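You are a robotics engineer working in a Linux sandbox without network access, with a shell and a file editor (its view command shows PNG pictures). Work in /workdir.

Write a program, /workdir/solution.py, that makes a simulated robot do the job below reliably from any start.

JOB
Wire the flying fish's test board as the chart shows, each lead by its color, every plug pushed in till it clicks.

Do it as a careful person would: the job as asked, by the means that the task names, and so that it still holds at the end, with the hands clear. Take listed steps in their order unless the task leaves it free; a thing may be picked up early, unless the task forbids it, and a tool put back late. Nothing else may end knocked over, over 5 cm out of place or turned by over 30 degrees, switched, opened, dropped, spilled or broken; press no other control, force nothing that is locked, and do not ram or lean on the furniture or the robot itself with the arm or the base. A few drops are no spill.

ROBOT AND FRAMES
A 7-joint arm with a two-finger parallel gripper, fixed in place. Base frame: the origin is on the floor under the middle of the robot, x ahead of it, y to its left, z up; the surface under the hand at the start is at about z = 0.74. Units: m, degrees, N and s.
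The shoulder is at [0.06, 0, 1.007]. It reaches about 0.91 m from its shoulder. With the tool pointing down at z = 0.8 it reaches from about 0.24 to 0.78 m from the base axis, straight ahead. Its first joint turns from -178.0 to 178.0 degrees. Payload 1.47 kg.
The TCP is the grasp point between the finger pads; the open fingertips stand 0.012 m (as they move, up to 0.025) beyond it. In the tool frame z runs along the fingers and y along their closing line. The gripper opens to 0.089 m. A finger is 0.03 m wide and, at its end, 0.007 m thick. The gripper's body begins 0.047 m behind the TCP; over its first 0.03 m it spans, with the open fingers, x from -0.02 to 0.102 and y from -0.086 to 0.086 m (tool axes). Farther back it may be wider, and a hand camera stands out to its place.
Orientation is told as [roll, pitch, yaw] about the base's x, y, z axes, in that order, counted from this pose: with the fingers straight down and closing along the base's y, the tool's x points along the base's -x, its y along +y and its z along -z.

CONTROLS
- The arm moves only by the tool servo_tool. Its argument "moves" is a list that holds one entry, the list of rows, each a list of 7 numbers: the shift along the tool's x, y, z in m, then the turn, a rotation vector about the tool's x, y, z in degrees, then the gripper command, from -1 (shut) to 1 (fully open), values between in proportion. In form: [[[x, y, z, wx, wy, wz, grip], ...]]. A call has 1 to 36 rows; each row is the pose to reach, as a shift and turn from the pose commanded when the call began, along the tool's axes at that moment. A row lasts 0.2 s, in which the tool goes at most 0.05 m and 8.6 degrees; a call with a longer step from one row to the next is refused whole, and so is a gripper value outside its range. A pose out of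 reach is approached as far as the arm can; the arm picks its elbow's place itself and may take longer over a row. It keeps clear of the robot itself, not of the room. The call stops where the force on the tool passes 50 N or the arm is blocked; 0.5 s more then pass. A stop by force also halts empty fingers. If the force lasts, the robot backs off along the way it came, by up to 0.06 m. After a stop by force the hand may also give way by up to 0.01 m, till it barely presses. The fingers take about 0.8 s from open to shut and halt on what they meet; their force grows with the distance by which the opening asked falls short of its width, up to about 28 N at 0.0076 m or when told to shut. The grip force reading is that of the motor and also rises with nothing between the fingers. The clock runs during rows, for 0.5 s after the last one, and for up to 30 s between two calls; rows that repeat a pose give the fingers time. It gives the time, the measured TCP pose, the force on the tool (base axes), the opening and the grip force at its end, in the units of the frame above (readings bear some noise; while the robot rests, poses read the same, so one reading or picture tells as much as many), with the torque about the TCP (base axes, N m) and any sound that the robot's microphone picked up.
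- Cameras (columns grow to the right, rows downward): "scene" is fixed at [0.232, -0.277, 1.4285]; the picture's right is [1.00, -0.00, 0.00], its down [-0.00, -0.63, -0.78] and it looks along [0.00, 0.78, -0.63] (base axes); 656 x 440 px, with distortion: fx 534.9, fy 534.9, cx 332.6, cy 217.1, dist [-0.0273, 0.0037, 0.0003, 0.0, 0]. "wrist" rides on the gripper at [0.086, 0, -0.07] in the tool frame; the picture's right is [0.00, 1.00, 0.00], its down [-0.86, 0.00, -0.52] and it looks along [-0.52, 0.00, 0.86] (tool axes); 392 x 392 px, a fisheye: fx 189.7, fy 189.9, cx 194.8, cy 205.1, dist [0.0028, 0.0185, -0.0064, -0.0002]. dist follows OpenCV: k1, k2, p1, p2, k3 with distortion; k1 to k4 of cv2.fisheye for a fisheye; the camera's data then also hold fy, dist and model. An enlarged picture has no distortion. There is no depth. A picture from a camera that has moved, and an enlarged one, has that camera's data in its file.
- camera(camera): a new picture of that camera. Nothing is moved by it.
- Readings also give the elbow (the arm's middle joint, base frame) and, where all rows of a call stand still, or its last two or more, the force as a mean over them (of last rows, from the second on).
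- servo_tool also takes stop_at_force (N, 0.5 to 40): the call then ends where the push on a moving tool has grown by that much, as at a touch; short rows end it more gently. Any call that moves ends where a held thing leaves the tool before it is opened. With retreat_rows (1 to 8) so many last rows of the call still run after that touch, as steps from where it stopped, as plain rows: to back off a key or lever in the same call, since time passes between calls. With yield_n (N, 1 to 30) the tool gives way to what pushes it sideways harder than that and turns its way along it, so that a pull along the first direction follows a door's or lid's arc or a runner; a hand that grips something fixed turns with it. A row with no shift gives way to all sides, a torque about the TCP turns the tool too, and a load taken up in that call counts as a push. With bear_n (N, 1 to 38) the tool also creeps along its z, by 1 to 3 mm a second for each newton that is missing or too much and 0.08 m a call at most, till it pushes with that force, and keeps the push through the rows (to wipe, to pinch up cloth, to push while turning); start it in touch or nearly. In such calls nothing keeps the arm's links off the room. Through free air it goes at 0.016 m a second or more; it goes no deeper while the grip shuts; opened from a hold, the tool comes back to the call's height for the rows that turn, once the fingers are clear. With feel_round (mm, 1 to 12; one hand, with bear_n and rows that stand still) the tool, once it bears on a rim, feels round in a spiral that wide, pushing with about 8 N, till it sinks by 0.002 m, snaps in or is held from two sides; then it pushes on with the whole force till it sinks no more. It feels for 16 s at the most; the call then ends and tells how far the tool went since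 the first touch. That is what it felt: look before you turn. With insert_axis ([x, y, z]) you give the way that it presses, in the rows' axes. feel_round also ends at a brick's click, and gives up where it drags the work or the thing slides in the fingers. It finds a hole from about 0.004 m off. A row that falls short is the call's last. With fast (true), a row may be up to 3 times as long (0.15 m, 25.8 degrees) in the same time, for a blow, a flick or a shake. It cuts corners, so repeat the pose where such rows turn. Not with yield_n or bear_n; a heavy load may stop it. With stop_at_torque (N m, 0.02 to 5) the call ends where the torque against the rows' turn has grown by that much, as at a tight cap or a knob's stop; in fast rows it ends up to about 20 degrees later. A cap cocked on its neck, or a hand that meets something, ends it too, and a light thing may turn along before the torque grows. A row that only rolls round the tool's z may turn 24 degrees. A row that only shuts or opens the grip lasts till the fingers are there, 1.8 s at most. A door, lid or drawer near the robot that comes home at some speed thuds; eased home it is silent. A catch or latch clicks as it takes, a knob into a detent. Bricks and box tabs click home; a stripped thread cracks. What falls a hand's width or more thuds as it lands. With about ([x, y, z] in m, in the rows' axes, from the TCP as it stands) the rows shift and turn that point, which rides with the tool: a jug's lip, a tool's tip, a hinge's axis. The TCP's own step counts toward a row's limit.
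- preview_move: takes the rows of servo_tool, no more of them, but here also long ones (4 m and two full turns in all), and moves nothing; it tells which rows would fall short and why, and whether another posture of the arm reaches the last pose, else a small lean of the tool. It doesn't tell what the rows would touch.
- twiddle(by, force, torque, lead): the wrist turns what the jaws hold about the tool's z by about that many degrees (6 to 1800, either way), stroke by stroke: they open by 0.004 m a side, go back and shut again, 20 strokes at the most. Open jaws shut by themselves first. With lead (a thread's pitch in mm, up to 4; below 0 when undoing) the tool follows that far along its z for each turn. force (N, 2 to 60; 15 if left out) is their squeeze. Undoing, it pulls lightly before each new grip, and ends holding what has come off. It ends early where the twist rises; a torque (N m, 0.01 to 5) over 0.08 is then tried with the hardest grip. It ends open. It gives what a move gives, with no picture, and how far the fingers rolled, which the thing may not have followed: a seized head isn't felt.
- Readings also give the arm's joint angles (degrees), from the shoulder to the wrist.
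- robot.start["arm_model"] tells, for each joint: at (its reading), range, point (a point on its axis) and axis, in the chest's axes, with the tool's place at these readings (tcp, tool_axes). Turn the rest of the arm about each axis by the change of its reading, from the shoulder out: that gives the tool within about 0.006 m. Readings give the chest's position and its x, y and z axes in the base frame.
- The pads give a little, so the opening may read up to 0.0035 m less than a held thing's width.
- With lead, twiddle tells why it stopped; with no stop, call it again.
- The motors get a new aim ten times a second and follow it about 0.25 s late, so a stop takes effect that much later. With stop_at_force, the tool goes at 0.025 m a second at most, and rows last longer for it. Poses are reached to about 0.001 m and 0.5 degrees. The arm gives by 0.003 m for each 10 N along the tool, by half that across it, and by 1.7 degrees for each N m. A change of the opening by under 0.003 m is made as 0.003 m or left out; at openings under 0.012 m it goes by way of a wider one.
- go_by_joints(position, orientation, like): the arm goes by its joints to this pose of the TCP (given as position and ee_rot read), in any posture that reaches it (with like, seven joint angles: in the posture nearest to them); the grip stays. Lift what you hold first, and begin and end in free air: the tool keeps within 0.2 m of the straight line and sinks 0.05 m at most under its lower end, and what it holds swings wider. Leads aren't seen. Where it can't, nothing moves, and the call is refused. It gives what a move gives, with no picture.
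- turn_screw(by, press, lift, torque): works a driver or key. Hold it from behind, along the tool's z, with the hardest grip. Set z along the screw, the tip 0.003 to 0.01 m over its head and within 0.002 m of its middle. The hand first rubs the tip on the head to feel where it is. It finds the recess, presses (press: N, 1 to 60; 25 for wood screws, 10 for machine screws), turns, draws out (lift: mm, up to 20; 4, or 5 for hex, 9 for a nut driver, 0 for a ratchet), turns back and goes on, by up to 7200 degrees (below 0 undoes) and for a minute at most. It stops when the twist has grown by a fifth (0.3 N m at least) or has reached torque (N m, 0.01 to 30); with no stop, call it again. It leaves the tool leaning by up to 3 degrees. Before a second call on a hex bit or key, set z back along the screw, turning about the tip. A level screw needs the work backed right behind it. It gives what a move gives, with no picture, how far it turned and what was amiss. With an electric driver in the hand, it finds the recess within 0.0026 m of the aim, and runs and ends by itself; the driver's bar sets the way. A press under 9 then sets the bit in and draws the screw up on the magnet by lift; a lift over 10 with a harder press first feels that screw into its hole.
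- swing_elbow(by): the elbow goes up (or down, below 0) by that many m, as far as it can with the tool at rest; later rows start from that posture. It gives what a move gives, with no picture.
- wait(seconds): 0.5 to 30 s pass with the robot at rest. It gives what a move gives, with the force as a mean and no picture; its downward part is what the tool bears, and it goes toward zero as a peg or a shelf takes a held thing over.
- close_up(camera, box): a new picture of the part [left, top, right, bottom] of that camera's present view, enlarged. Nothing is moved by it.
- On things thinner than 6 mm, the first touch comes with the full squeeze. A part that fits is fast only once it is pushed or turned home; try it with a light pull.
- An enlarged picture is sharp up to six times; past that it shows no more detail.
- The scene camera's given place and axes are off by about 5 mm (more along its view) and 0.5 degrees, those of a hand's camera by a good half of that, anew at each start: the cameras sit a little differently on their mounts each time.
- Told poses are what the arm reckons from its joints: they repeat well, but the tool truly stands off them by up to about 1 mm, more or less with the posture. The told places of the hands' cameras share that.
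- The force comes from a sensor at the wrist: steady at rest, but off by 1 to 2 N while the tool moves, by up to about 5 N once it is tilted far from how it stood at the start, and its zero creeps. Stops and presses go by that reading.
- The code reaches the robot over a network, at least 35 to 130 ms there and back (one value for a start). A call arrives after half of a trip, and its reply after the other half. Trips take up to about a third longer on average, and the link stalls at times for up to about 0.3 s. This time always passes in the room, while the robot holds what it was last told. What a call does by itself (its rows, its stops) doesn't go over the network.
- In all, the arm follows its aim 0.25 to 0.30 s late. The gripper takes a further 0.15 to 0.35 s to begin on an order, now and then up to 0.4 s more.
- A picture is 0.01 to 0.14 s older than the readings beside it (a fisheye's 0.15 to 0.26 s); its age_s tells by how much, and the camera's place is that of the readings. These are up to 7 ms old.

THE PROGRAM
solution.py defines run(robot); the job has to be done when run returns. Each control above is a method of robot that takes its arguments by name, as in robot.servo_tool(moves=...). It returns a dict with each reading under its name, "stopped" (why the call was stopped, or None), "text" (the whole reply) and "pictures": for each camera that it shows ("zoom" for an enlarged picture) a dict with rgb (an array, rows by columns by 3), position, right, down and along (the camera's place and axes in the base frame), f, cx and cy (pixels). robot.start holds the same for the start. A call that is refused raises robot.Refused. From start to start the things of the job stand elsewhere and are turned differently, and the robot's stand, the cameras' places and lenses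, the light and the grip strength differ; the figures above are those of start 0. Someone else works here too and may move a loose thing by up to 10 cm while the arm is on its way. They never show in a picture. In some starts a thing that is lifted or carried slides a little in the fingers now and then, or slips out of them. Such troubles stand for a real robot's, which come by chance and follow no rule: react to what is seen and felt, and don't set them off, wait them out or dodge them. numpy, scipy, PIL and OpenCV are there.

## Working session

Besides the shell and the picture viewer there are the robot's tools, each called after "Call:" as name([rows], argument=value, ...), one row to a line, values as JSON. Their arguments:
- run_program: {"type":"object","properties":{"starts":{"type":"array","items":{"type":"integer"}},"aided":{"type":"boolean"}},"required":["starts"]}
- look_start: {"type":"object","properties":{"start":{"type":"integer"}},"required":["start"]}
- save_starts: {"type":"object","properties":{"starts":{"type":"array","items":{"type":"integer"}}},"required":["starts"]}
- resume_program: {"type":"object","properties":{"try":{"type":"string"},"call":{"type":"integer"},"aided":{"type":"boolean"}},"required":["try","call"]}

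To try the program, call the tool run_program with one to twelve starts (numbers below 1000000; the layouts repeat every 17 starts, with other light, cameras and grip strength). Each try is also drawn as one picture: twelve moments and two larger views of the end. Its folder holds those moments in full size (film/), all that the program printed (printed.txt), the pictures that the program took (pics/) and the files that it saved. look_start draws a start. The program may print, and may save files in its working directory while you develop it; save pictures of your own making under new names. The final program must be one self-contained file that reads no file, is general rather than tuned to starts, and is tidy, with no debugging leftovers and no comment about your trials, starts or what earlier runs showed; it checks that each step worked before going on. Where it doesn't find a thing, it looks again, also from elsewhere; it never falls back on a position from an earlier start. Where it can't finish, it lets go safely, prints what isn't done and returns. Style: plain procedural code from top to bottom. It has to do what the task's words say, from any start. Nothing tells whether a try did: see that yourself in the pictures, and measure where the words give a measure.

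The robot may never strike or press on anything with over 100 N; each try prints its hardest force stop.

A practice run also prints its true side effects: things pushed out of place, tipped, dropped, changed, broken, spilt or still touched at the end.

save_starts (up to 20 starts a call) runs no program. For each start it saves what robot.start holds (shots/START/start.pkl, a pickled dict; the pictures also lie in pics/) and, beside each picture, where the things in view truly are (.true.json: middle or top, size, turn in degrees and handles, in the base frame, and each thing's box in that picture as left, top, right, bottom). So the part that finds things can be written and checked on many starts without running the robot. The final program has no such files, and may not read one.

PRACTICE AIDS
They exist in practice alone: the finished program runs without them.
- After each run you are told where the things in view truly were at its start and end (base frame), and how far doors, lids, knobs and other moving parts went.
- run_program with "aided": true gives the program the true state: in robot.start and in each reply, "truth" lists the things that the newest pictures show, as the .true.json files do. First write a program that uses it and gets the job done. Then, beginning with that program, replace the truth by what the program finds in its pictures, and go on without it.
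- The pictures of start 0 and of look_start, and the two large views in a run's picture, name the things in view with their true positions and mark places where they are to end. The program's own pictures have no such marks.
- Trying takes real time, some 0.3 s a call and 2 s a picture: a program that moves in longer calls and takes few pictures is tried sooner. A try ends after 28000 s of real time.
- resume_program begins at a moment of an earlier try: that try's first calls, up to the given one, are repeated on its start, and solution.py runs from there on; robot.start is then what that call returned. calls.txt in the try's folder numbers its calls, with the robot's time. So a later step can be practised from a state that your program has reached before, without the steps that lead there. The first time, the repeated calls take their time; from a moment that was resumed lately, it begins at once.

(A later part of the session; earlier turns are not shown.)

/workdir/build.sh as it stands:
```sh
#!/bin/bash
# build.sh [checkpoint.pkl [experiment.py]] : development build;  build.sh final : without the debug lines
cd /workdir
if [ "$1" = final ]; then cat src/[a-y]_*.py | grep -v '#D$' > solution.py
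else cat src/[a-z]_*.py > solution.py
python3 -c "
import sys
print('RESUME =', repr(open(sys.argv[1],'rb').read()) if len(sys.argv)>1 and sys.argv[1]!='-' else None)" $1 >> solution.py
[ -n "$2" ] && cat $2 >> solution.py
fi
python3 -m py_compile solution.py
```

View /workdir/tmp/s1.png

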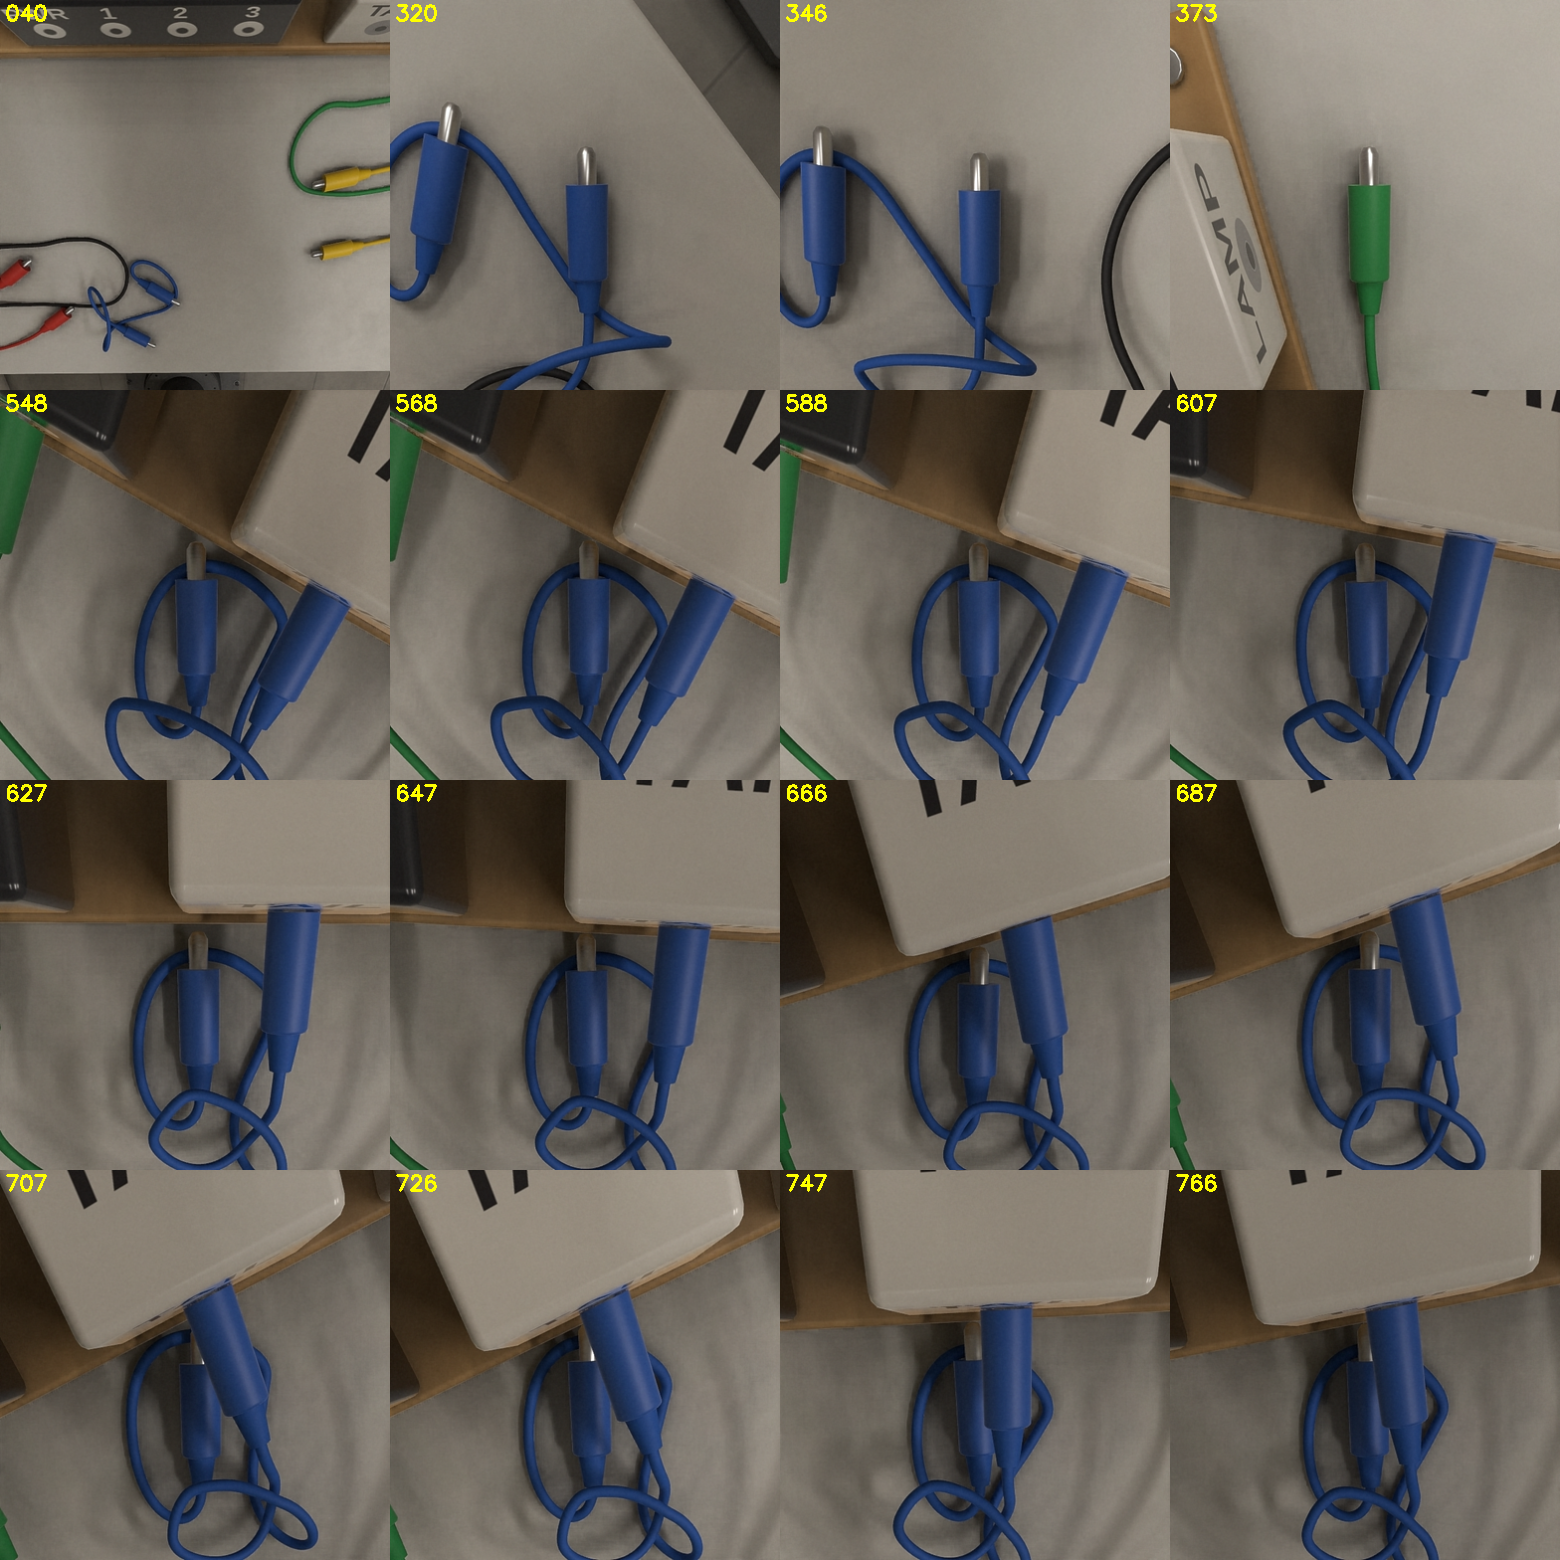

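View /workdir/tmp/s2.png

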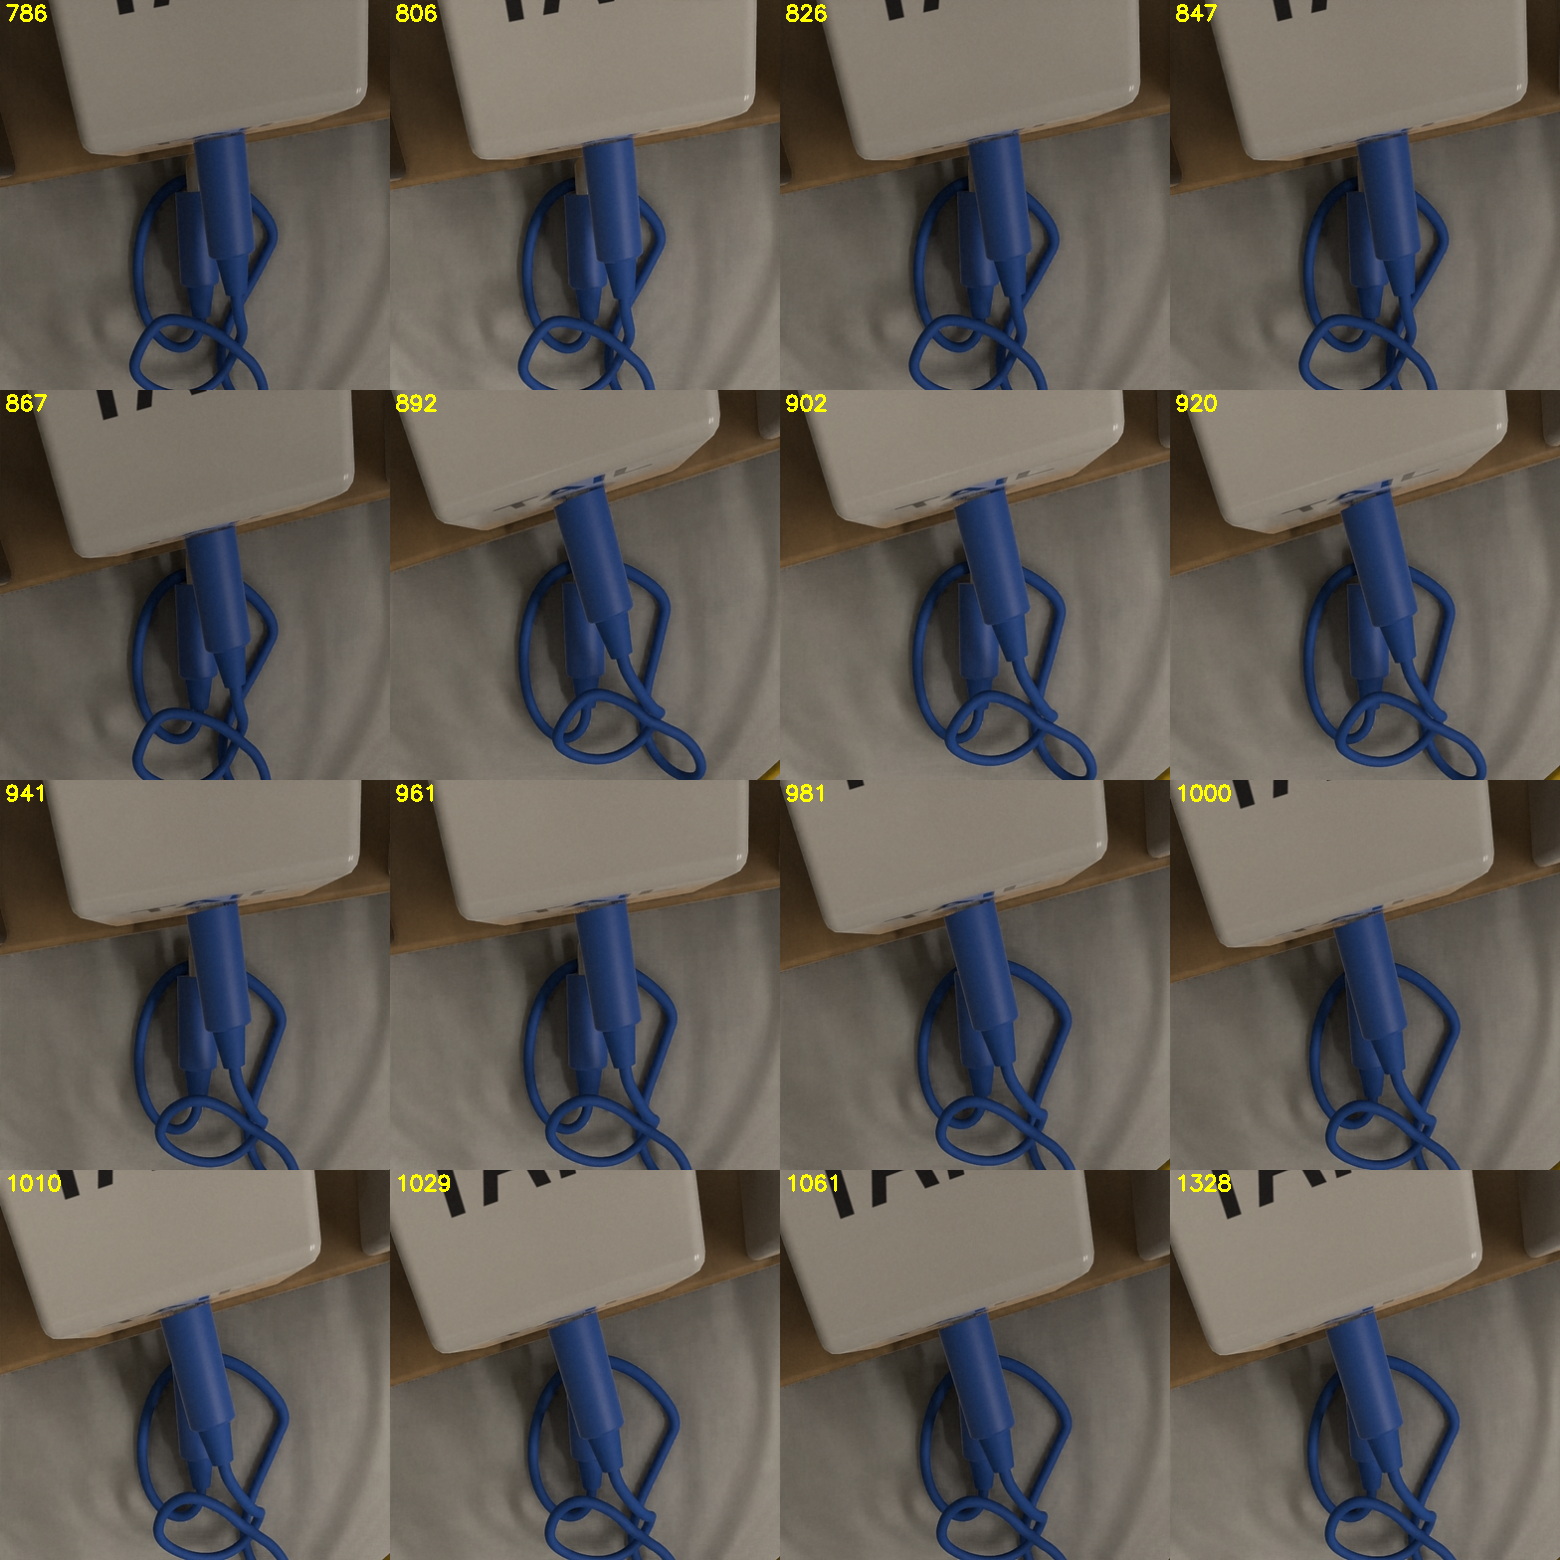

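```bash
cd /workdir && ./build.sh && cat tmp/lg.sh && grep -n '#D$' src/[a-y]_*.py | cut -c1-190
```

```text
#!/bin/bash
grep -v -e option -e ' step ' -e checkpoint -e ' found ' -e ' width 0.012' runs/$1/log.txt | sed 's/stopped in row \([0-9]*\): the force on the tool changed by as much as was asked; the commanded pose now lies on the row.s line, as far along as the tool got/TOUCH\1/; s/score [0-9.]* //; s/filled 1.000 //; s/0\.0000/0/g; s/000\b//g; s/ tilt 90//' | grep -v 'down \[-\?0\(.000[0-9]\)\? -\?0\(.000[0-9]\)\? -\?0\(.000[0-9]\)\?\]' | cut -c7- | sed 's/  */ /g' | cut -c1-${2:-170}
src/c_arm.py:56:        log("   swung", state["now"]["joint angles"], state["now"]["elbow"] - elbow)  #D
src/c_arm.py:77:        log("   SHORT", np.subtract(reply["position"], target), wrist_yaw(reply) - yaw, reply["joint angles"]) if count <= 20 and not is_at(reply, target, yaw) else None  #D
src/c_arm.py:88:        log("   haul stopped", reply["stopped"], reply["ft_force"], reply["grip_width"], np.subtract(reply["position"], target)) if reply["stopped"] else None  #D
src/f_look.py:37:    if "error" in state: return True  #D
src/f_look.py:52:        log("board", state["board"], likeness)  #D
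src/f_look.py:79:    log("table", board["origin"][2])  #D
src/f_look.py:94:    log("calibrated", state["board"], state["error"], len(sightings), len(set(sightings)))  #D
src/f_look.py:141:            log("   socket", name, name in state["seated"], depth, plug["edges"], plug["filled"]) if name not in state["seated"] or depth < -0.003 or plug["filled"] < 0.45 
src/f_look.py:163:    dump("survey", pics, {})  #D
src/f_look.py:170:        log("   found", colour, [p["score"] for p in found]) if wanted and (len(found) != wanted or found[-1]["score"] < 1.2) else None  #D
src/g_pick.py:106:    dump("inspect", pics, fitted or plug)  #D
src/g_pick.py:107:    log("   fit", plug["colour"], board_coords(board, fitted["nose"]), fitted["axis"], "score", fitted["score"], "filled", fitted["filled"], [f["edges"] for f in fits], tru
src/g_pick.py:123:    log("   down", state["now"]["position"] - landing, bool(state["now"]["stopped"]), state["now"]["ft_force"], state["now"]["grip_width"] - plan["opening"])  #D
src/g_pick.py:137:        log("   slid", state["now"]["position"] - place, bool(state["now"]["stopped"]), state["now"]["ft_force"])  #D
src/g_pick.py:139:    log("   width", width, state["now"]["ft_force"])  #D
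src/g_pick.py:161:        log("   CLING", state["now"]["ft_force"] - zero, board_coords(state["board"], state["now"]["position"]))  #D
src/h_plug.py:40:    gap = state["grip depth"] - (nose[2] - 0.016 * axis[2])  #D
src/h_plug.py:41:    dump("hand", [pic], plug)  #D
src/h_plug.py:42:    log("   in hand", nose * 1000, "tip", np.degrees(-np.arcsin(axis[2])), "filled", plug["filled"], "edges", plug["edges"], "gap", gap * 1000, truth_error(state, plug))  #D
src/h_plug.py:56:    log("      step", advance * 1000, np.array(board_coords(state["board"], state["now"]["position"])) * 1000, force @ np.c_[heading(state["board"]["angle"]), inward, UP], s
src/h_plug.py:110:        log("   lay out", board_coords(board, state["now"]["position"]), state["now"]["ft_force"], board_coords(board, end))  #D
src/h_plug.py:139:            log("   CLICK", name, error @ np.c_[along, inward, UP] * 1000)  #D
src/h_plug.py:142:        log("   no click", name)  #D
src/h_plug.py:156:    log("   put down at", board_coords(board, spot))  #D
src/i_drag.py:90:        log("   no pinch", len(course))  #D
src/i_drag.py:93:    log("   drag", colour, board_coords(state["board"], landing)[:2], "to", board_coords(state["board"], goal)[:2], {k: plan[k] for k in ("opening", "length")}, len(course))
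src/i_drag.py:97:        log("   pinched", state["now"]["grip_width"])  #D
src/j_run.py:39:            log("   option", colour, name, (s, d), "score", plug["score"], "risk", plug["risk"], "cost", cost)  #D
src/j_run.py:73:    log("   plan", plan and dict({k: v for k, v in plan.items() if k in ("risk", "yaw", "lean", "opening", "flat")}, off=plug_frame(plug["axis"]) @ (plan["landing"] - plan["p
src/j_run.py:81:        else: log("   FAILED"); state["failed"].append(plug["nose"])  #D
src/j_run.py:94:    log("PUSH AGAIN", name, state["depths"][name], plan)  #D
src/j_run.py:112:            log("   EDGE", colour, len(course))  #D
src/j_run.py:142:        checkpoint(state)  #D
src/j_run.py:157:            log("TAKE", plug["colour"], name, plug["risk"])  #D
src/j_run.py:165:    start = start if "wrist" in start.get("pictures", {}) else dict(start, pictures=robot.camera(camera="wrist")["pictures"])  #D
src/j_run.py:173:    begin(robot, state)  #D
src/j_run.py:184:    finish(state)  #D
```

Call:
run_program(starts=[123,140,157,174,191,208], aided=true)

```text
start 123: the program ran to its end; ended at 1175 s after 700 calls; force stops 0; side effects: none; picture: runs/034_start123/film.png
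truly, at the start (base frame, m): red lead middle [0.221, 0.491, 0.743]; red plug middle [0.306, 0.422, 0.746], turned -103.0 degrees; red plug middle [0.318, 0.474, 0.746], turned -103.0 degrees; black lead middle [0.341, 0.445, 0.743]; black plug middle [0.25, 0.503, 0.746], turned 39.0 degrees; black plug middle [0.292, 0.537, 0.746], turned 39.0 degrees; yellow lead middle [0.643, 0.238, 0.743]; yellow plug middle [0.543, 0.274, 0.746], turned 55.0 degrees; yellow plug middle [0.574, 0.319, 0.746], turned 55.0 degrees; blue lead middle [0.366, 0.38, 0.753]; blue plug middle [0.348, 0.351, 0.746], turned -167.0 degrees; blue plug middle [0.4, 0.364, 0.746], turned -167.0 degrees; green lead middle [0.612, 0.312, 0.743]; green plug middle [0.657, 0.222, 0.746], turned -147.0 degrees; green plug middle [0.703, 0.251, 0.746], turned -147.0 degrees
truly, at the end (base frame, m): red lead middle [0.277, 0.563, 0.757]; red plug middle [0.386, 0.592, 0.774], turned -45.0 degrees; red plug middle [0.333, 0.644, 0.774], turned -45.0 degrees; black lead middle [0.385, 0.454, 0.756]; black plug middle [0.415, 0.562, 0.774], turned -45.0 degrees; black plug middle [0.471, 0.507, 0.774], turned -45.0 degrees; yellow lead middle [0.522, 0.339, 0.756]; yellow plug middle [0.499, 0.477, 0.774], turned -44.0 degrees; yellow plug middle [0.665, 0.312, 0.774], turned -47.0 degrees; blue lead middle [0.549, 0.396, 0.766]; blue plug middle [0.613, 0.365, 0.773], turned -48.0 degrees; blue plug middle [0.528, 0.45, 0.774], turned 135.0 degrees; green lead middle [0.602, 0.291, 0.765]; green plug middle [0.718, 0.259, 0.774], turned 134.0 degrees; green plug middle [0.556, 0.421, 0.774], turned 136.0 degrees
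All ten plugs are in.
failed attempts 1 drags 8

start 140: the program ran to its end; ended at 1383 s after 728 calls; force stops 0; side effects: none; picture: runs/034_start140/film.png
truly, at the start (base frame, m): red lead middle [0.221, 0.491, 0.743]; red plug middle [0.306, 0.422, 0.746], turned -103.0 degrees; red plug middle [0.318, 0.474, 0.746], turned -103.0 degrees; black lead middle [0.341, 0.445, 0.743]; black plug middle [0.25, 0.503, 0.746], turned 39.0 degrees; black plug middle [0.292, 0.537, 0.746], turned 39.0 degrees; yellow lead middle [0.643, 0.238, 0.743]; yellow plug middle [0.543, 0.274, 0.746], turned 55.0 degrees; yellow plug middle [0.574, 0.319, 0.746], turned 55.0 degrees; blue lead middle [0.366, 0.38, 0.753]; blue plug middle [0.348, 0.351, 0.746], turned -167.0 degrees; blue plug middle [0.4, 0.364, 0.746], turned -167.0 degrees; green lead middle [0.612, 0.312, 0.743]; green plug middle [0.657, 0.222, 0.746], turned -147.0 degrees; green plug middle [0.703, 0.251, 0.746], turned -147.0 degrees
truly, at the end (base frame, m): red lead middle [0.278, 0.566, 0.754]; red plug middle [0.385, 0.592, 0.774], turned -46.0 degrees; red plug middle [0.333, 0.645, 0.774], turned -45.0 degrees; black lead middle [0.397, 0.45, 0.762]; black plug middle [0.415, 0.562, 0.774], turned -43.0 degrees; black plug middle [0.471, 0.507, 0.774], turned -45.0 degrees; yellow lead middle [0.526, 0.337, 0.756]; yellow plug middle [0.499, 0.478, 0.774], turned -44.0 degrees; yellow plug middle [0.665, 0.312, 0.774], turned -46.0 degrees; blue lead middle [0.541, 0.349, 0.796]; blue plug middle [0.612, 0.365, 0.774], turned -44.0 degrees; blue plug middle [0.528, 0.45, 0.774], turned 135.0 degrees; green lead middle [0.589, 0.277, 0.757]; green plug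 middle [0.718, 0.259, 0.774], turned -45.0 degrees; green plug middle [0.556, 0.422, 0.774], turned -44.0 degrees
All ten plugs are in.
failed attempts 2 drags 10

start 157: the program ran to its end; ended at 1548 s after 851 calls; force stops 0; side effects: none; picture: runs/034_start157/film.png
truly, at the start (base frame, m): red lead middle [0.221, 0.491, 0.743]; red plug middle [0.306, 0.422, 0.746], turned -103.0 degrees; red plug middle [0.318, 0.474, 0.746], turned -103.0 degrees; black lead middle [0.341, 0.445, 0.743]; black plug middle [0.25, 0.503, 0.746], turned 39.0 degrees; black plug middle [0.292, 0.537, 0.746], turned 39.0 degrees; yellow lead middle [0.643, 0.238, 0.743]; yellow plug middle [0.543, 0.274, 0.746], turned 55.0 degrees; yellow plug middle [0.574, 0.319, 0.746], turned 55.0 degrees; blue lead middle [0.366, 0.38, 0.753]; blue plug middle [0.348, 0.351, 0.746], turned -167.0 degrees; blue plug middle [0.4, 0.364, 0.746], turned -167.0 degrees; green lead middle [0.612, 0.312, 0.743]; green plug middle [0.657, 0.222, 0.746], turned -147.0 degrees; green plug middle [0.703, 0.251, 0.746], turned -147.0 degrees
truly, at the end (base frame, m): red lead middle [0.277, 0.563, 0.757]; red plug middle [0.385, 0.592, 0.774], turned -45.0 degrees; red plug middle [0.333, 0.644, 0.774], turned -45.0 degrees; black lead middle [0.382, 0.456, 0.756]; black plug middle [0.414, 0.562, 0.774], turned -45.0 degrees; black plug middle [0.471, 0.507, 0.774], turned -45.0 degrees; yellow lead middle [0.524, 0.339, 0.755]; yellow plug middle [0.499, 0.477, 0.774], turned -44.0 degrees; yellow plug middle [0.665, 0.313, 0.774], turned -46.0 degrees; blue lead middle [0.521, 0.415, 0.777]; blue plug middle [0.612, 0.365, 0.774], turned -46.0 degrees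; blue plug middle [0.527, 0.45, 0.774], turned -46.0 degrees; green lead middle [0.612, 0.297, 0.766]; green plug middle [0.718, 0.259, 0.773], turned 134.0 degrees; green plug middle [0.556, 0.422, 0.773], turned -41.0 degrees
All ten plugs are in.
failed attempts 3 drags 12

start 174: the program ran to its end; ended at 1216 s after 671 calls; force stops 0; side effects: none; picture: runs/034_start174/film.png
truly, at the start (base frame, m): red lead middle [0.221, 0.491, 0.743]; red plug middle [0.306, 0.422, 0.746], turned -103.0 degrees; red plug middle [0.318, 0.474, 0.746], turned -103.0 degrees; black lead middle [0.341, 0.445, 0.743]; black plug middle [0.25, 0.503, 0.746], turned 39.0 degrees; black plug middle [0.292, 0.537, 0.746], turned 39.0 degrees; yellow lead middle [0.643, 0.238, 0.743]; yellow plug middle [0.543, 0.274, 0.746], turned 55.0 degrees; yellow plug middle [0.574, 0.319, 0.746], turned 55.0 degrees; blue lead middle [0.366, 0.38, 0.753]; blue plug middle [0.348, 0.351, 0.746], turned -167.0 degrees; blue plug middle [0.4, 0.364, 0.746], turned -167.0 degrees; green lead middle [0.612, 0.312, 0.743]; green plug middle [0.657, 0.222, 0.746], turned -147.0 degrees; green plug middle [0.703, 0.251, 0.746], turned -147.0 degrees
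truly, at the end (base frame, m): red lead middle [0.277, 0.564, 0.757]; red plug middle [0.385, 0.592, 0.774], turned -45.0 degrees; red plug middle [0.333, 0.644, 0.774], turned -45.0 degrees; black lead middle [0.397, 0.448, 0.756]; black plug middle [0.415, 0.562, 0.774], turned -44.0 degrees; black plug middle [0.472, 0.506, 0.774], turned -42.0 degrees; yellow lead middle [0.516, 0.362, 0.767]; yellow plug middle [0.499, 0.478, 0.774], turned -45.0 degrees; yellow plug middle [0.665, 0.312, 0.774], turned -47.0 degrees; blue lead middle [0.523, 0.385, 0.801]; blue plug middle [0.612, 0.365, 0.774], turned 92.0 degrees; blue plug middle [0.527, 0.45, 0.774], turned 135.0 degrees; green lead middle [0.579, 0.28, 0.755]; green plug middle [0.717, 0.259, 0.774], turned -48.0 degrees; green plug middle [0.556, 0.421, 0.774], turned -44.0 degrees
All ten plugs are in.
failed attempts 1 drags 8

start 191: the program ran to its end; ended at 1299 s after 723 calls; force stops 0; side effects: none; picture: runs/034_start191/film.png
truly, at the start (base frame, m): red lead middle [0.221, 0.491, 0.743]; red plug middle [0.306, 0.422, 0.746], turned -103.0 degrees; red plug middle [0.318, 0.474, 0.746], turned -103.0 degrees; black lead middle [0.341, 0.445, 0.743]; black plug middle [0.25, 0.503, 0.746], turned 39.0 degrees; black plug middle [0.292, 0.537, 0.746], turned 39.0 degrees; yellow lead middle [0.643, 0.238, 0.743]; yellow plug middle [0.543, 0.274, 0.746], turned 55.0 degrees; yellow plug middle [0.574, 0.319, 0.746], turned 55.0 degrees; blue lead middle [0.366, 0.38, 0.753]; blue plug middle [0.348, 0.351, 0.746], turned -167.0 degrees; blue plug middle [0.4, 0.364, 0.746], turned -167.0 degrees; green lead middle [0.612, 0.312, 0.743]; green plug middle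 [0.657, 0.222, 0.746], turned -147.0 degrees; green plug middle [0.703, 0.251, 0.746], turned -147.0 degrees
truly, at the end (base frame, m): red lead middle [0.277, 0.563, 0.756]; red plug middle [0.386, 0.592, 0.773], turned -45.0 degrees; red plug middle [0.332, 0.644, 0.774], turned -45.0 degrees; black lead middle [0.382, 0.457, 0.756]; black plug middle [0.415, 0.563, 0.774], turned -45.0 degrees; black plug middle [0.471, 0.507, 0.774], turned -45.0 degrees; yellow lead middle [0.535, 0.33, 0.762]; yellow plug middle [0.5, 0.478, 0.774], turned -43.0 degrees; yellow plug middle [0.666, 0.313, 0.774], turned -46.0 degrees; blue lead middle [0.516, 0.344, 0.76]; blue plug middle [0.613, 0.365, 0.774], turned -44.0 degrees; blue plug middle [0.528, 0.45, 0.774], turned -46.0 degrees; green lead middle [0.608, 0.325, 0.78]; green plug middle [0.556, 0.422, 0.774], turned -45.0 degrees; green plug middle [0.718, 0.259, 0.774], turned 30.0 degrees
All ten plugs are in.
failed attempts 2 drags 7

start 208: the program ran to its end; ended at 1438 s after 760 calls; force stops 0; side effects: none; picture: runs/034_start208/film.png
truly, at the start (base frame, m): red lead middle [0.221, 0.491, 0.743]; red plug middle [0.306, 0.422, 0.746], turned -103.0 degrees; red plug middle [0.318, 0.474, 0.746], turned -103.0 degrees; black lead middle [0.341, 0.445, 0.743]; black plug middle [0.25, 0.503, 0.746], turned 39.0 degrees; black plug middle [0.292, 0.537, 0.746], turned 39.0 degrees; yellow lead middle [0.643, 0.238, 0.743]; yellow plug middle [0.543, 0.274, 0.746], turned 55.0 degrees; yellow plug middle [0.574, 0.319, 0.746], turned 55.0 degrees; blue lead middle [0.366, 0.38, 0.753]; blue plug middle [0.348, 0.351, 0.746], turned -167.0 degrees; blue plug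 middle [0.4, 0.364, 0.746], turned -167.0 degrees; green lead middle [0.612, 0.312, 0.743]; green plug middle [0.657, 0.222, 0.746], turned -147.0 degrees; green plug middle [0.703, 0.251, 0.746], turned -147.0 degrees
truly, at the end (base frame, m): red lead middle [0.277, 0.565, 0.757]; red plug middle [0.385, 0.592, 0.774], turned -45.0 degrees; red plug middle [0.333, 0.645, 0.774], turned -45.0 degrees; black lead middle [0.381, 0.457, 0.756]; black plug middle [0.415, 0.562, 0.773], turned -45.0 degrees; black plug middle [0.471, 0.507, 0.774], turned -45.0 degrees; yellow lead middle [0.516, 0.359, 0.762]; yellow plug middle [0.499, 0.478, 0.774], turned -45.0 degrees; yellow plug middle [0.665, 0.312, 0.774], turned -46.0 degrees; blue lead middle [0.505, 0.371, 0.77]; blue plug middle [0.612, 0.364, 0.774], turned -46.0 degrees; blue plug middle [0.528, 0.45, 0.774], turned 135.0 degrees; green lead middle [0.58, 0.281, 0.756]; green plug middle [0.718, 0.259, 0.774], turned -46.0 degrees; green plug middle [0.556, 0.421, 0.774], turned -44.0 degrees
All ten plugs are in.
failed attempts 6 drags 6
```

```bash
cd /workdir; for s in 123 140 157; do echo == $s; tmp/lg.sh 034_start$s 150 | awk '/TAKE/{on=($0~/blue/)} on' | grep -v -e 'plan ' -e ' down ' -e swung -e ' socket ' | sed 's/score.*//; s/filled.*//' ; done
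```

```text
== 123
c276 TAKE blue TAIL 14.3
c280 fit blue [0.0323 -0.2218 0.0073] [0.0067 -1. 0.0044] [0.5253 0.2735] err [-0.0024 -0.0007 0.0007]
c280 drag blue [0.0046 -0.1796] to [0.0900 -0.1500] {opening:0.0180, length:0.0240} 69
c286 pinched 0.0029
c299 TAKE blue TAIL 13.9
c303 fit blue [0.0408 -0.1651 0.0067] [-0.994 -0.1049 -0.0246] [0.5092 0.3092] err [-0.0015 -0.0007 -0.0006]
c303 drag blue [0.0766 -0.1251] to [0.2700 -0.1800] {opening:0.0180, length:0.0240} 83
c311 pinched 0.0029
c457 TAKE blue TAIL 18.1
c461 fit blue [0.2170 -0.1651 0.0059] [-0.4295 0.902 -0.0431] [0.4812 0.3193] err [-0.0003 -0.0009 -0.0011] tilt 88
c467 slid [0.0001 -0.0002 -0.0003] False [0.5 -0.3 0.1]
c471 in hand [17.8 -0.1485 19.1] tip -1.102 edges 0.3494 gap 1.367 err [-0.0005 -0.0004 -0.0011] tilt 89
c487 CLICK TAIL [0.3146 0.5656 0.959]
c497 TAKE blue RECEIVER 2 35.0
c501 fit blue [0.1775 -0.1332 0.0080] [-0.6974 0.712 0.0849] [0.5006 0.2868] err [-0.0002 -0.0019 -0.0008] tilt 96
c501 drag blue [0.2033 -0.0821] to [0.3400 -0.0800] {opening:0.0180, length:0.1440} 72
c516 TAKE blue RECEIVER 2 35.0
c520 fit blue [0.1759 -0.1291 0.0111] [-0.749 0.6498 0.1295] [0.4632 0.2851] err [0.0001 -0.0015 0.0007] tilt 96
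c520 drag blue [0.1805 -0.1017] to [0.0300 -0.0800] {opening:0.0120, length:0.1120} 74
c528 pinched 0.0023
c530 haul stopped TOUCH6 [3.8 -1.400 -0.2] 0.0023 [0.0209 -0.0250 -0.0076]
c531 haul stopped TOUCH2 [4.0 -1.300 -0.700] 0.0023 [0.0211 -0.0231 -0.0050]
c541 TAKE blue RECEIVER 2 35.0
c545 fit blue [0.1595 -0.1137 0.0065] [-0.912 0.3974 -0.1016] [0.4534 0.2387] err [-0.0008 -0.0016 -0.0008] tilt 84
c545 drag blue [0.1607 -0.0855] to [0.3600 -0.0900] {opening:0.0120, length:0.1160} 82
c551 pinched 0.0023
c553 haul stopped TOUCH10 [0.6 -0.5 -0.700] 0.0023 [-0.0169 0.0210 -0.0048]
c566 TAKE blue RECEIVER 2 35.0
c570 fit blue [0.3252 -0.0996 0.0058] [-0.3300 0.944 -0.0093] [0.4655 0.2833] err [-0.0003 -0.0014 -0.0017]
c570 drag blue [0.3241 -0.1349] to [0.1700 -0.1800] {opening:0.0180, length:0.1200} 79
c577 pinched 0.0020
c590 TAKE blue RECEIVER 2 34.5
c594 fit blue [0.1950 -0.1711 0.0073] [0.959 0.2828 0.0060] [0.3973 0.2258] err [-0.0012 0.0005 -0.0004]
c601 slid [0.0004 -0.0003 -0.0005] False [0.700 -0.2 -0.4]
c602 width 0 [0.900 -0.1 -0.5]
c605 FAILED
c611 TAKE blue RECEIVER 2 18.1
c615 fit blue [0.1709 -0.2097 0.0081] [0.986 -0.1642 0.0043] [0.4185 0.2393] err [-0.0009 -0 0.0005]
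c620 width 0.0133 [0.700 -0.3 -0.3]
c623 in hand [22.4 -0.0333 19.4] tip 0.961 edges 0.6563 gap 0.978 err [-0.0002 0.0002 -0.0001]
c647 CLICK RECEIVER 2 [0.6501 0.6025 0.746]
c657 PUSH AGAIN TAIL [0.0009 -0.0003 -0.0005 0 -0.0001 -0 -0.0007] {risk:0, yaw:-135.1, lean:[0 0 0], opening:0.0220, place:[0.6056 0.3591 0.792], lan
== 140
c311 TAKE blue TAIL 15.8
c315 fit blue [0.0355 -0.2206 0.0068] [0.4396 -0.895 -0.0709] [0.5300 0.3175] err [-0.0020 -0.0010 -0.0010] tilt 85
c315 drag blue [-0.0211 -0.1985] to [-0.1400 -0.0900] {opening:0.0180, length:0.0320} 69
c321 pinched 0.0025
c334 TAKE blue TAIL 21.9
c339 fit blue [-0.0852 -0.1360 0.0073] [-0.3658 -0.931 0.0084] [0.4487 0.2362] err [-0.0017 -0.0016 -0.0004] tilt 91
c339 drag blue [-0.1036 -0.0898] to [-0.0100 -0.0900] {opening:0.0180, length:0.0200} 83
c346 pinched 0.0025
c463 TAKE blue RECEIVER 2 35.0
c467 fit blue [0.0408 -0.1277 0.0067] [-0.3347 -0.942 0.0219] [0.5289 0.2325] err [-0.0018 -0.0011 -0.0012] tilt 92
c467 drag blue [-0.0057 -0.1302] to [-0.2400 -0.1800] {opening:0.0180, length:0.1280} 75
c477 pinched 0.0029
c490 TAKE blue RECEIVER 2 2.9
c494 fit blue [-0.1202 -0.1731 0.0069] [-0.988 0.1532 -0.0252] [0.4457 0.2917] err [0.0002 -0.0005 0.0006]
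c501 haul stopped TOUCH15 [-0.6 1.800 0.4] 0.0122 [-0.0941 0.0381 0.0006]
c502 haul stopped TOUCH4 [-0.800 3.3 0.1] 0.0122 [-0.0829 0.0372 0.0002]
c503 haul stopped TOUCH2 [-1.400 5.0 -0.2] 0.0122 [-0.0796 0.0379 0.0015]
c505 haul stopped TOUCH2 [-1.400 5.4 0.1] 0.0122 [-0.0125 0.0444 -0.0002]
c509 FAILED
c515 TAKE blue TAIL 13.9
c520 fit blue [-0.1484 -0.1817 0.0059] [-0.6976 -0.714 -0.0570] [0.5865 0.3166] err [-0.0009 -0.0013 -0.0009] tilt 87
c526 slid [0.0004 -0.0001 0.0002] False [-0.800 -0.3 1.100]
c527 width 0.0130 [-0.800 -0.3 1.500]
c531 in hand [6.6 -0.974 19.6] tip 6.5 edges 0.3005 gap -0.1737 err [-0.0010 0.0012 -0.0015] tilt 89
c536 lay out [0.1994 -0.1202 0.4296] [-0.4 -0.4 0.900] [0.4495 -0.1500 0.0450]
c546 FAILED
c552 TAKE blue TAIL 0
c557 fit blue [0.4379 -0.1391 0.0060] [0.995 -0.0969 -0.0347] [0.5304 0.2868] err [-0.0026 0.0009 -0.0002] tilt 89
c557 drag blue [0.3850 -0.1776] to [0.3100 -0.1800] {opening:0.0180, length:0.0360} 83
c563 pinched 0.0029
c576 TAKE blue TAIL 0
c580 fit blue [0.3665 -0.1477 0.0067] [0.993 -0.1178 -0.0143] [0.4885 0.2526] err [-0.0021 0.0007 0.0003]
c588 in hand [21.9 -0.895 19.3] tip 0.5609 edges 0.5453 gap 0.6005 err [-0.0007 0.0010 -0.0005]
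c603 CLICK TAIL [0.3165 -0.0096 0.5571]
c613 TAKE blue RECEIVER 2 35.0
c617 fit blue [0.1928 -0.1144 0.0076] [0.866 0.3330 -0.3736] [0.4259 0.2770] err [-0.0008 0.0001 0.0010] tilt 65
c617 drag blue [0.1473 -0.1077] to [0.0400 -0.1600] {opening:0.0180, length:0.0760} 83
c623 pinched 0
c636 TAKE blue RECEIVER 2 35.0
c640 fit blue [0.1897 -0.1126 0.0072] [0.970 0.2147 -0.1133] [0.4345 0.2791] err [-0.0008 0.0003 0.0001] tilt 82
c640 drag blue [0.1226 -0.0890] to [0.3700 -0.0800] {opening:0.0180, length:0.1} 77
c646 pinched 0.0022
c660 TAKE blue RECEIVER 2 35.0
c664 fit blue [0.3205 -0.1250 0.0069] [-0.996 -0.0906 -0.0169] [0.4941 0.2720] err [0.0005 -0.0012 0.0005]
c664 drag blue [0.3206 -0.0644] to [0.1500 -0.1900] {opening:0.0180, length:0.0560} 66
c672 pinched 0.0032
c685 TAKE blue RECEIVER 2 0
c689 fit blue [0.2624 -0.2107 0.0058] [-0.893 0.4501 -0.0202] [0.4883 0.3067] err [0.0002 -0.0010 -0.0005]
c699 in hand [19.8 -1.489 19.1] tip 1.015 edges 0.4731 gap 0.5567 err [-0.0007 0.0017 -0.0003]
c717 CLICK RECEIVER 2 [-0.2042 0.1445 0.840]
== 157
c272 TAKE blue TAIL 15.2
c276 fit blue [0.0311 -0.2216 0.0061] [0.0170 -1. -0.0198] [0.5219 0.2960] err [-0.0024 -0.0020 -0.0005]
c276 drag blue [0.0040 -0.1799] to [0.0900 -0.1500] {opening:0.0180, length:0.0240} 69
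c282 pinched 0.0028
c295 TAKE blue TAIL 13.9
c299 fit blue [0.0411 -0.1660 0.0071] [-0.998 -0.0539 -0.0200] [0.5017 0.3099] err [0.0004 -0.0014 0.0005]
c299 drag blue [0.0817 -0.1253] to [0.2700 -0.1800] {opening:0.0180, length:0.0280} 71
c307 pinched 0.0028
c568 TAKE blue TAIL 33.8
c572 fit blue [0.2130 -0.1688 0.0063] [-0.4763 0.877 -0.0617] [0.4785 0.3291] err [0.0008 -0.0001 -0.0007] tilt 89
c578 slid [-0.0001 0.0002 -0.0004] False [0.4 0.1 0.1]
c582 in hand [11.6 -1.385 20.0] tip -1.937 edges 0.3402 gap 0.743 err [-0.0010 0.0019 -0.0010] tilt 88
c587 lay out [0.1998 -0.1195 0.4300] [0.6 0.1 -0.5] [0.4503 -0.1500 0.0450]
c597 FAILED
c603 TAKE blue TAIL 15.7
c607 fit blue [0.4601 -0.1466 0.0063] [0.952 -0.3062 -0.0144] [0.4167 0.2321] err [-0.0031 0.0003 -0.0004]
c613 slid [-0.0003 0.0001 -0.0001] False [0.4 -0.3 -0.2]
c618 in hand [21.8 -0.962 19.7] tip -0.4457 edges 0.5476 gap 0.751 err [-0.0012 0.0017 -0.0004]
c635 CLICK TAIL [0.2145 -0.0393 0.2263]
c645 TAKE blue RECEIVER 2 14.3
c649 fit blue [0.2033 -0.1534 0.0078] [-0.975 -0.1399 -0.1700] [0.4081 0.2902] err [0.0010 -0.0009 0.0005] tilt 80
c649 drag blue [0.1924 -0.1101] to [0.3800 -0.0800] {opening:0.0180, length:0.0960} 60
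c655 pinched 0.0025
c669 TAKE blue RECEIVER 2 16.8
c673 fit blue [0.3445 -0.1109 0.0081] [-0.892 0.4051 -0.2011] [0.4221 0.2670] err [0.0016 -0.0006 0.0014] tilt 78
c673 drag blue [0.3497 -0.0753] to [0.2200 -0.1700] {opening:0.0180, length:0.0960} 72
c680 pinched 0.0025
c693 TAKE blue RECEIVER 2 14.2
c697 fit blue [0.2013 -0.1774 0.0078] [-0.948 0.2773 -0.1570] [0.4075 0.2734] err [0.0013 -0.0011 0.0003] tilt 81
c704 HEARD thud
c704 FAILED
c710 TAKE blue RECEIVER 2 20.6
c714 fit blue [0.2708 -0.1317 0.0068] [0.5961 -0.803 -0.0114] [0.4889 0.2720] err [-0.0026 -0.0008 0]
c720 slid [-0.0005 -0.0002 -0.0008] False [0.800 -0.2 0.5]
c724 in hand [10.4 -0.783 20.9] tip 34.6 
c728 lay out [0.2004 -0.1189 0.3487] [1.300 -0.3 -2.5] [0.4500 -0.1500 0.0450]
c737 FAILED
c743 TAKE blue RECEIVER 2 4.3
c747 fit blue [0.4328 -0.1459 0.0083] [0.922 -0.3836 -0.0445] [0.4419 0.2615] err [-0.0026 0.0002 0.0009] tilt 88
c747 drag blue [0.3714 -0.1506] to [0.3 -0.1300] {opening:0.0180, length:0.0360} 53
c753 pinched 0.0015
c767 TAKE blue RECEIVER 2 0
c771 fit blue [0.3547 -0.1152 0.0081] [0.999 -0.0153 -0.0496] [0.4859 0.2736] err [-0.0019 0.0009 0.0008] tilt 86
c780 in hand [21.3 -0.774 21.7] tip -4.0 edges 0.5593 gap -2.3 err [-0.0013 0.0011 -0.0017] tilt 86
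c800 CLICK RECEIVER 2 [0.3367 -0.5265 -0.940]
c810 PUSH AGAIN RECEIVER 3 [0.0005 0.0002 0.0003 -0.0001 -0.0005 -0.0004 -0.0006 -0.0007 -0.0012 -0.0006 -0.0012 -0.0003 -0.0008 -0.0009 -0.0012 -0.00
```

```bash
cd /workdir && cat tmp/sv.py; cat tmp/dl.py | head -40
```

```text
# sv.py run dNNN ... : survey mosaics
exec(open('tmp/load.py').read())
run=sys.argv[1]; ims=[]
for n in sys.argv[2:]:
    fn=glob.glob('runs/%s/d%03d_*.pkl'%(run,int(n)))[0]; d=pickle.load(open(fn,'rb')); st=d['state']
    if 'survey' in fn:
        pics=[paint(p,st,0.3) for p in d['pics']]; v=table_view(st['board'],pics)
        im=bright(v['rgb'])[::-1,150:1000].copy()
    else:
        im=np.hstack([cv2.resize(bright(p['rgb']),(int(308*p['rgb'].shape[1]/p['rgb'].shape[0]),308)) for p in d['pics']])
        im=np.pad(im,((0,0),(0,max(0,850-im.shape[1])),(0,0)))[:,:850].copy()
    cv2.putText(im,'%s t=%.0f'%(fn.split('/')[-1][:-4],d['time']),(4,300),0,0.5,(255,0,255),1); ims.append(im[:308])
if len(ims)%2 and len(ims)>1: ims.append(ims[0]*0)
out=np.vstack([np.hstack(ims[i:i+2]) for i in range(0,len(ims),2)])
cv2.imwrite('tmp/o.png',out[...,::-1])
import pickle,sys,glob
print(' '.join('%s@%.0f'%(f.split('/')[-1][1:6],pickle.load(open(f,'rb'))['time']) for f in sorted(glob.glob('runs/%s/d*.pkl'%sys.argv[1])) if len(sys.argv)<3 or sys.argv[2] in f))
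```

```bash
cd /workdir && sed -n 500,560p runs/033_start123/calls.txt | tr '\n' ';'; echo; cat runs/033_start123/pics/540_zoom.json | head -40 | tr -d '\n '; echo; ls runs/034_start123/*.pkl | grep cp | tr '\n' ' '; python3 -c "
import pickle
for n in (491,):
    import glob
    for f in sorted(glob.glob('runs/034_start123/cp4*.pkl')):
        d=pickle.load(open(f,'rb')); print(f, d['seated'], d['attempts'])
"
```

```text
500 840.8 s servo_tool;501 843.2 s servo_tool;502 844.5 s servo_tool;503 845.3 s servo_tool;504 848.1 s servo_tool;505 854.9 s servo_tool;506 856.6 s servo_tool;507 858.6 s servo_tool;508 858.6 s close_up;509 861.0 s servo_tool;510 861.1 s close_up;511 863.5 s servo_tool;512 863.6 s close_up;513 868.9 s servo_tool;514 869.0 s close_up;515 870.4 s servo_tool;516 870.5 s close_up;517 872.9 s servo_tool;518 874.1 s servo_tool;519 875.3 s servo_tool;520 877.7 s servo_tool;521 878.7 s servo_tool;522 879.5 s servo_tool;523 882.3 s servo_tool;524 889.2 s servo_tool;525 890.7 s servo_tool;526 892.6 s servo_tool;527 892.7 s close_up;528 895.1 s servo_tool;529 895.2 s close_up;530 897.6 s servo_tool;531 897.7 s close_up;532 902.8 s servo_tool;533 902.8 s close_up;534 904.2 s servo_tool;535 904.3 s close_up;536 906.7 s servo_tool;537 907.9 s servo_tool;538 909.1 s servo_tool;539 911.5 s servo_tool;540 912.8 s servo_tool;541 913.6 s servo_tool;542 916.4 s servo_tool;543 923.2 s servo_tool;544 924.9 s servo_tool;545 927.1 s servo_tool;546 927.1 s close_up;547 929.6 s servo_tool;548 929.6 s close_up;549 932.0 s servo_tool;550 932.1 s close_up;551 937.1 s servo_tool;552 937.2 s close_up;553 938.6 s servo_tool;554 938.7 s close_up;555 943.0 s servo_tool;556 944.2 s servo_tool;557 945.4 s servo_tool;558 947.8 s servo_tool;559 949.1 s servo_tool;560 949.9 s servo_tool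;
{"position":[0.6571,0.2129,1.0395],"right":[0.709,-0.7052,0.0007],"down":[-0.6047,-0.6074,0.5152],"along":[-0.3628,-0.3656,-0.8571],"f":296.3,"cx":198.0,"cy":383.0,"age_s":0.189}
runs/034_start123/cp108.pkl runs/034_start123/cp151.pkl runs/034_start123/cp189.pkl runs/034_start123/cp229.pkl runs/034_start123/cp270.pkl runs/034_start123/cp29.pkl runs/034_start123/cp293.pkl runs/034_start123/cp318.pkl runs/034_start123/cp341.pkl runs/034_start123/cp364.pkl runs/034_start123/cp405.pkl runs/034_start123/cp451.pkl runs/034_start123/cp491.pkl runs/034_start123/cp510.pkl runs/034_start123/cp535.pkl runs/034_start123/cp560.pkl runs/034_start123/cp584.pkl runs/034_start123/cp605.pkl runs/034_start123/cp651.pkl runs/034_start123/cp68.pkl runs/034_start123/cp693.pkl runs/034_start123/cp700.pkl runs/034_start123/cp405.pkl {'BATTERY', 'POD', 'RECEIVER 1', 'SWITCH OUT', 'RECEIVER 3', 'SWITCH IN', 'RECEIVER PWR'} {'red': [], 'black': [], 'yellow': [], 'blue': ['drag', 'drag'], 'green': []}
runs/034_start123/cp451.pkl {'BATTERY', 'POD', 'LAMP', 'RECEIVER 1', 'SWITCH OUT', 'RECEIVER 3', 'SWITCH IN', 'RECEIVER PWR'} {'red': [], 'black': [], 'yellow': [], 'blue': ['drag', 'drag'], 'green': []}
runs/034_start123/cp491.pkl {'BATTERY', 'TAIL', 'POD', 'LAMP', 'RECEIVER 1', 'SWITCH OUT', 'RECEIVER 3', 'SWITCH IN', 'RECEIVER PWR'} {'red': [], 'black': [], 'yellow': [], 'blue': [], 'green': []}
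```

```bash
cd /workdir && cat > tmp/exp_n.py <<'EOF'
class Enough(Exception): pass
_cp, _wb = checkpoint, wire_board
ROUNDS = 3
def checkpoint(state):
    _cp(state); DBG["k"] = DBG.get("k", 0) + 1
    if DBG["k"] == ROUNDS + 1: raise Enough()
def wire_board(robot, state):
    try: _wb(robot, state)
    except Enough: pass
EOF
./build.sh runs/034_start123/cp491.pkl tmp/exp_n.py; sed -n 135,186p src/j_run.py
```

```text
def wire_board(robot, state):
    """Looks the table over and wires one plug after another, till all sit or nothing more can be done.

    A plug that a tug on its cable has drawn out a little is pushed home again at the end."""
    for _ in range(70):
        checkpoint(state)  #D
        loose = survey(robot, state, STATIONS)
        if len(state["seated"]) == len(SOCKETS):
            crept = [name for name, depths in state["depths"].items() if depths and name not in state["pushed again"]
                     and depths[-1] < max(depths[0], -0.001) - 0.0011]
            if not crept:
                return
            push_again(robot, state, crept[0])
            continue
        if draw_from_edge(robot, state, loose):
            continue
        first_view = state["view"]
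        loose = loose or survey(robot, state, WIDER_STATIONS)
        if loose:
            plug, name = choose(state, loose)
            log("TAKE", plug["colour"], name, plug["risk"])  #D
            work_on(robot, state, plug, name)
        elif not any(uncover_plug(robot, state, view) for view in (first_view, state["view"])):
            return


def run(robot):
    start = robot.start
    start = start if "wrist" in start.get("pictures", {}) else dict(start, pictures=robot.camera(camera="wrist")["pictures"])  #D
    axes, camera = tool_axes(start), start["pictures"]["wrist"]
    mount = dict(camera, position=axes.T @ (camera["position"] - start["position"]),
                 **{name: axes.T @ camera[name] for name in ("right", "down", "along")})
    state = {"now": start, "opening": 0.0, "pull": 6.0, "mount": mount, "board": {"origin": 0.74 * UP},
             "seated": set(), "vacant": set(), "unconfirmed": [], "pinched": [], "socket errors": [],
             "pushed again": set(), "depths": {name: [] for name in SOCKETS},
             "attempts": {colour: [] for colour in LEADS}}
    begin(robot, state)  #D
    try:
        if locate_board(robot, state):
            wire_board(robot, state)
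            place, yaw = board_point(state["board"], 0.08, -0.1, 0.38), state["board"]["angle"] - 90
            travel(robot, state, camera_over(place, yaw), yaw_in_range(yaw, place))
    except robot.Refused as refusal:
        print("A call was refused:", refusal)
        let_go(robot, state)
    missing = [name for name in SOCKETS if name not in state["seated"]]
    print("Not done: no plug in " + ", ".join(missing) + "." if missing else "All ten plugs are in.")
    finish(state)  #D
```

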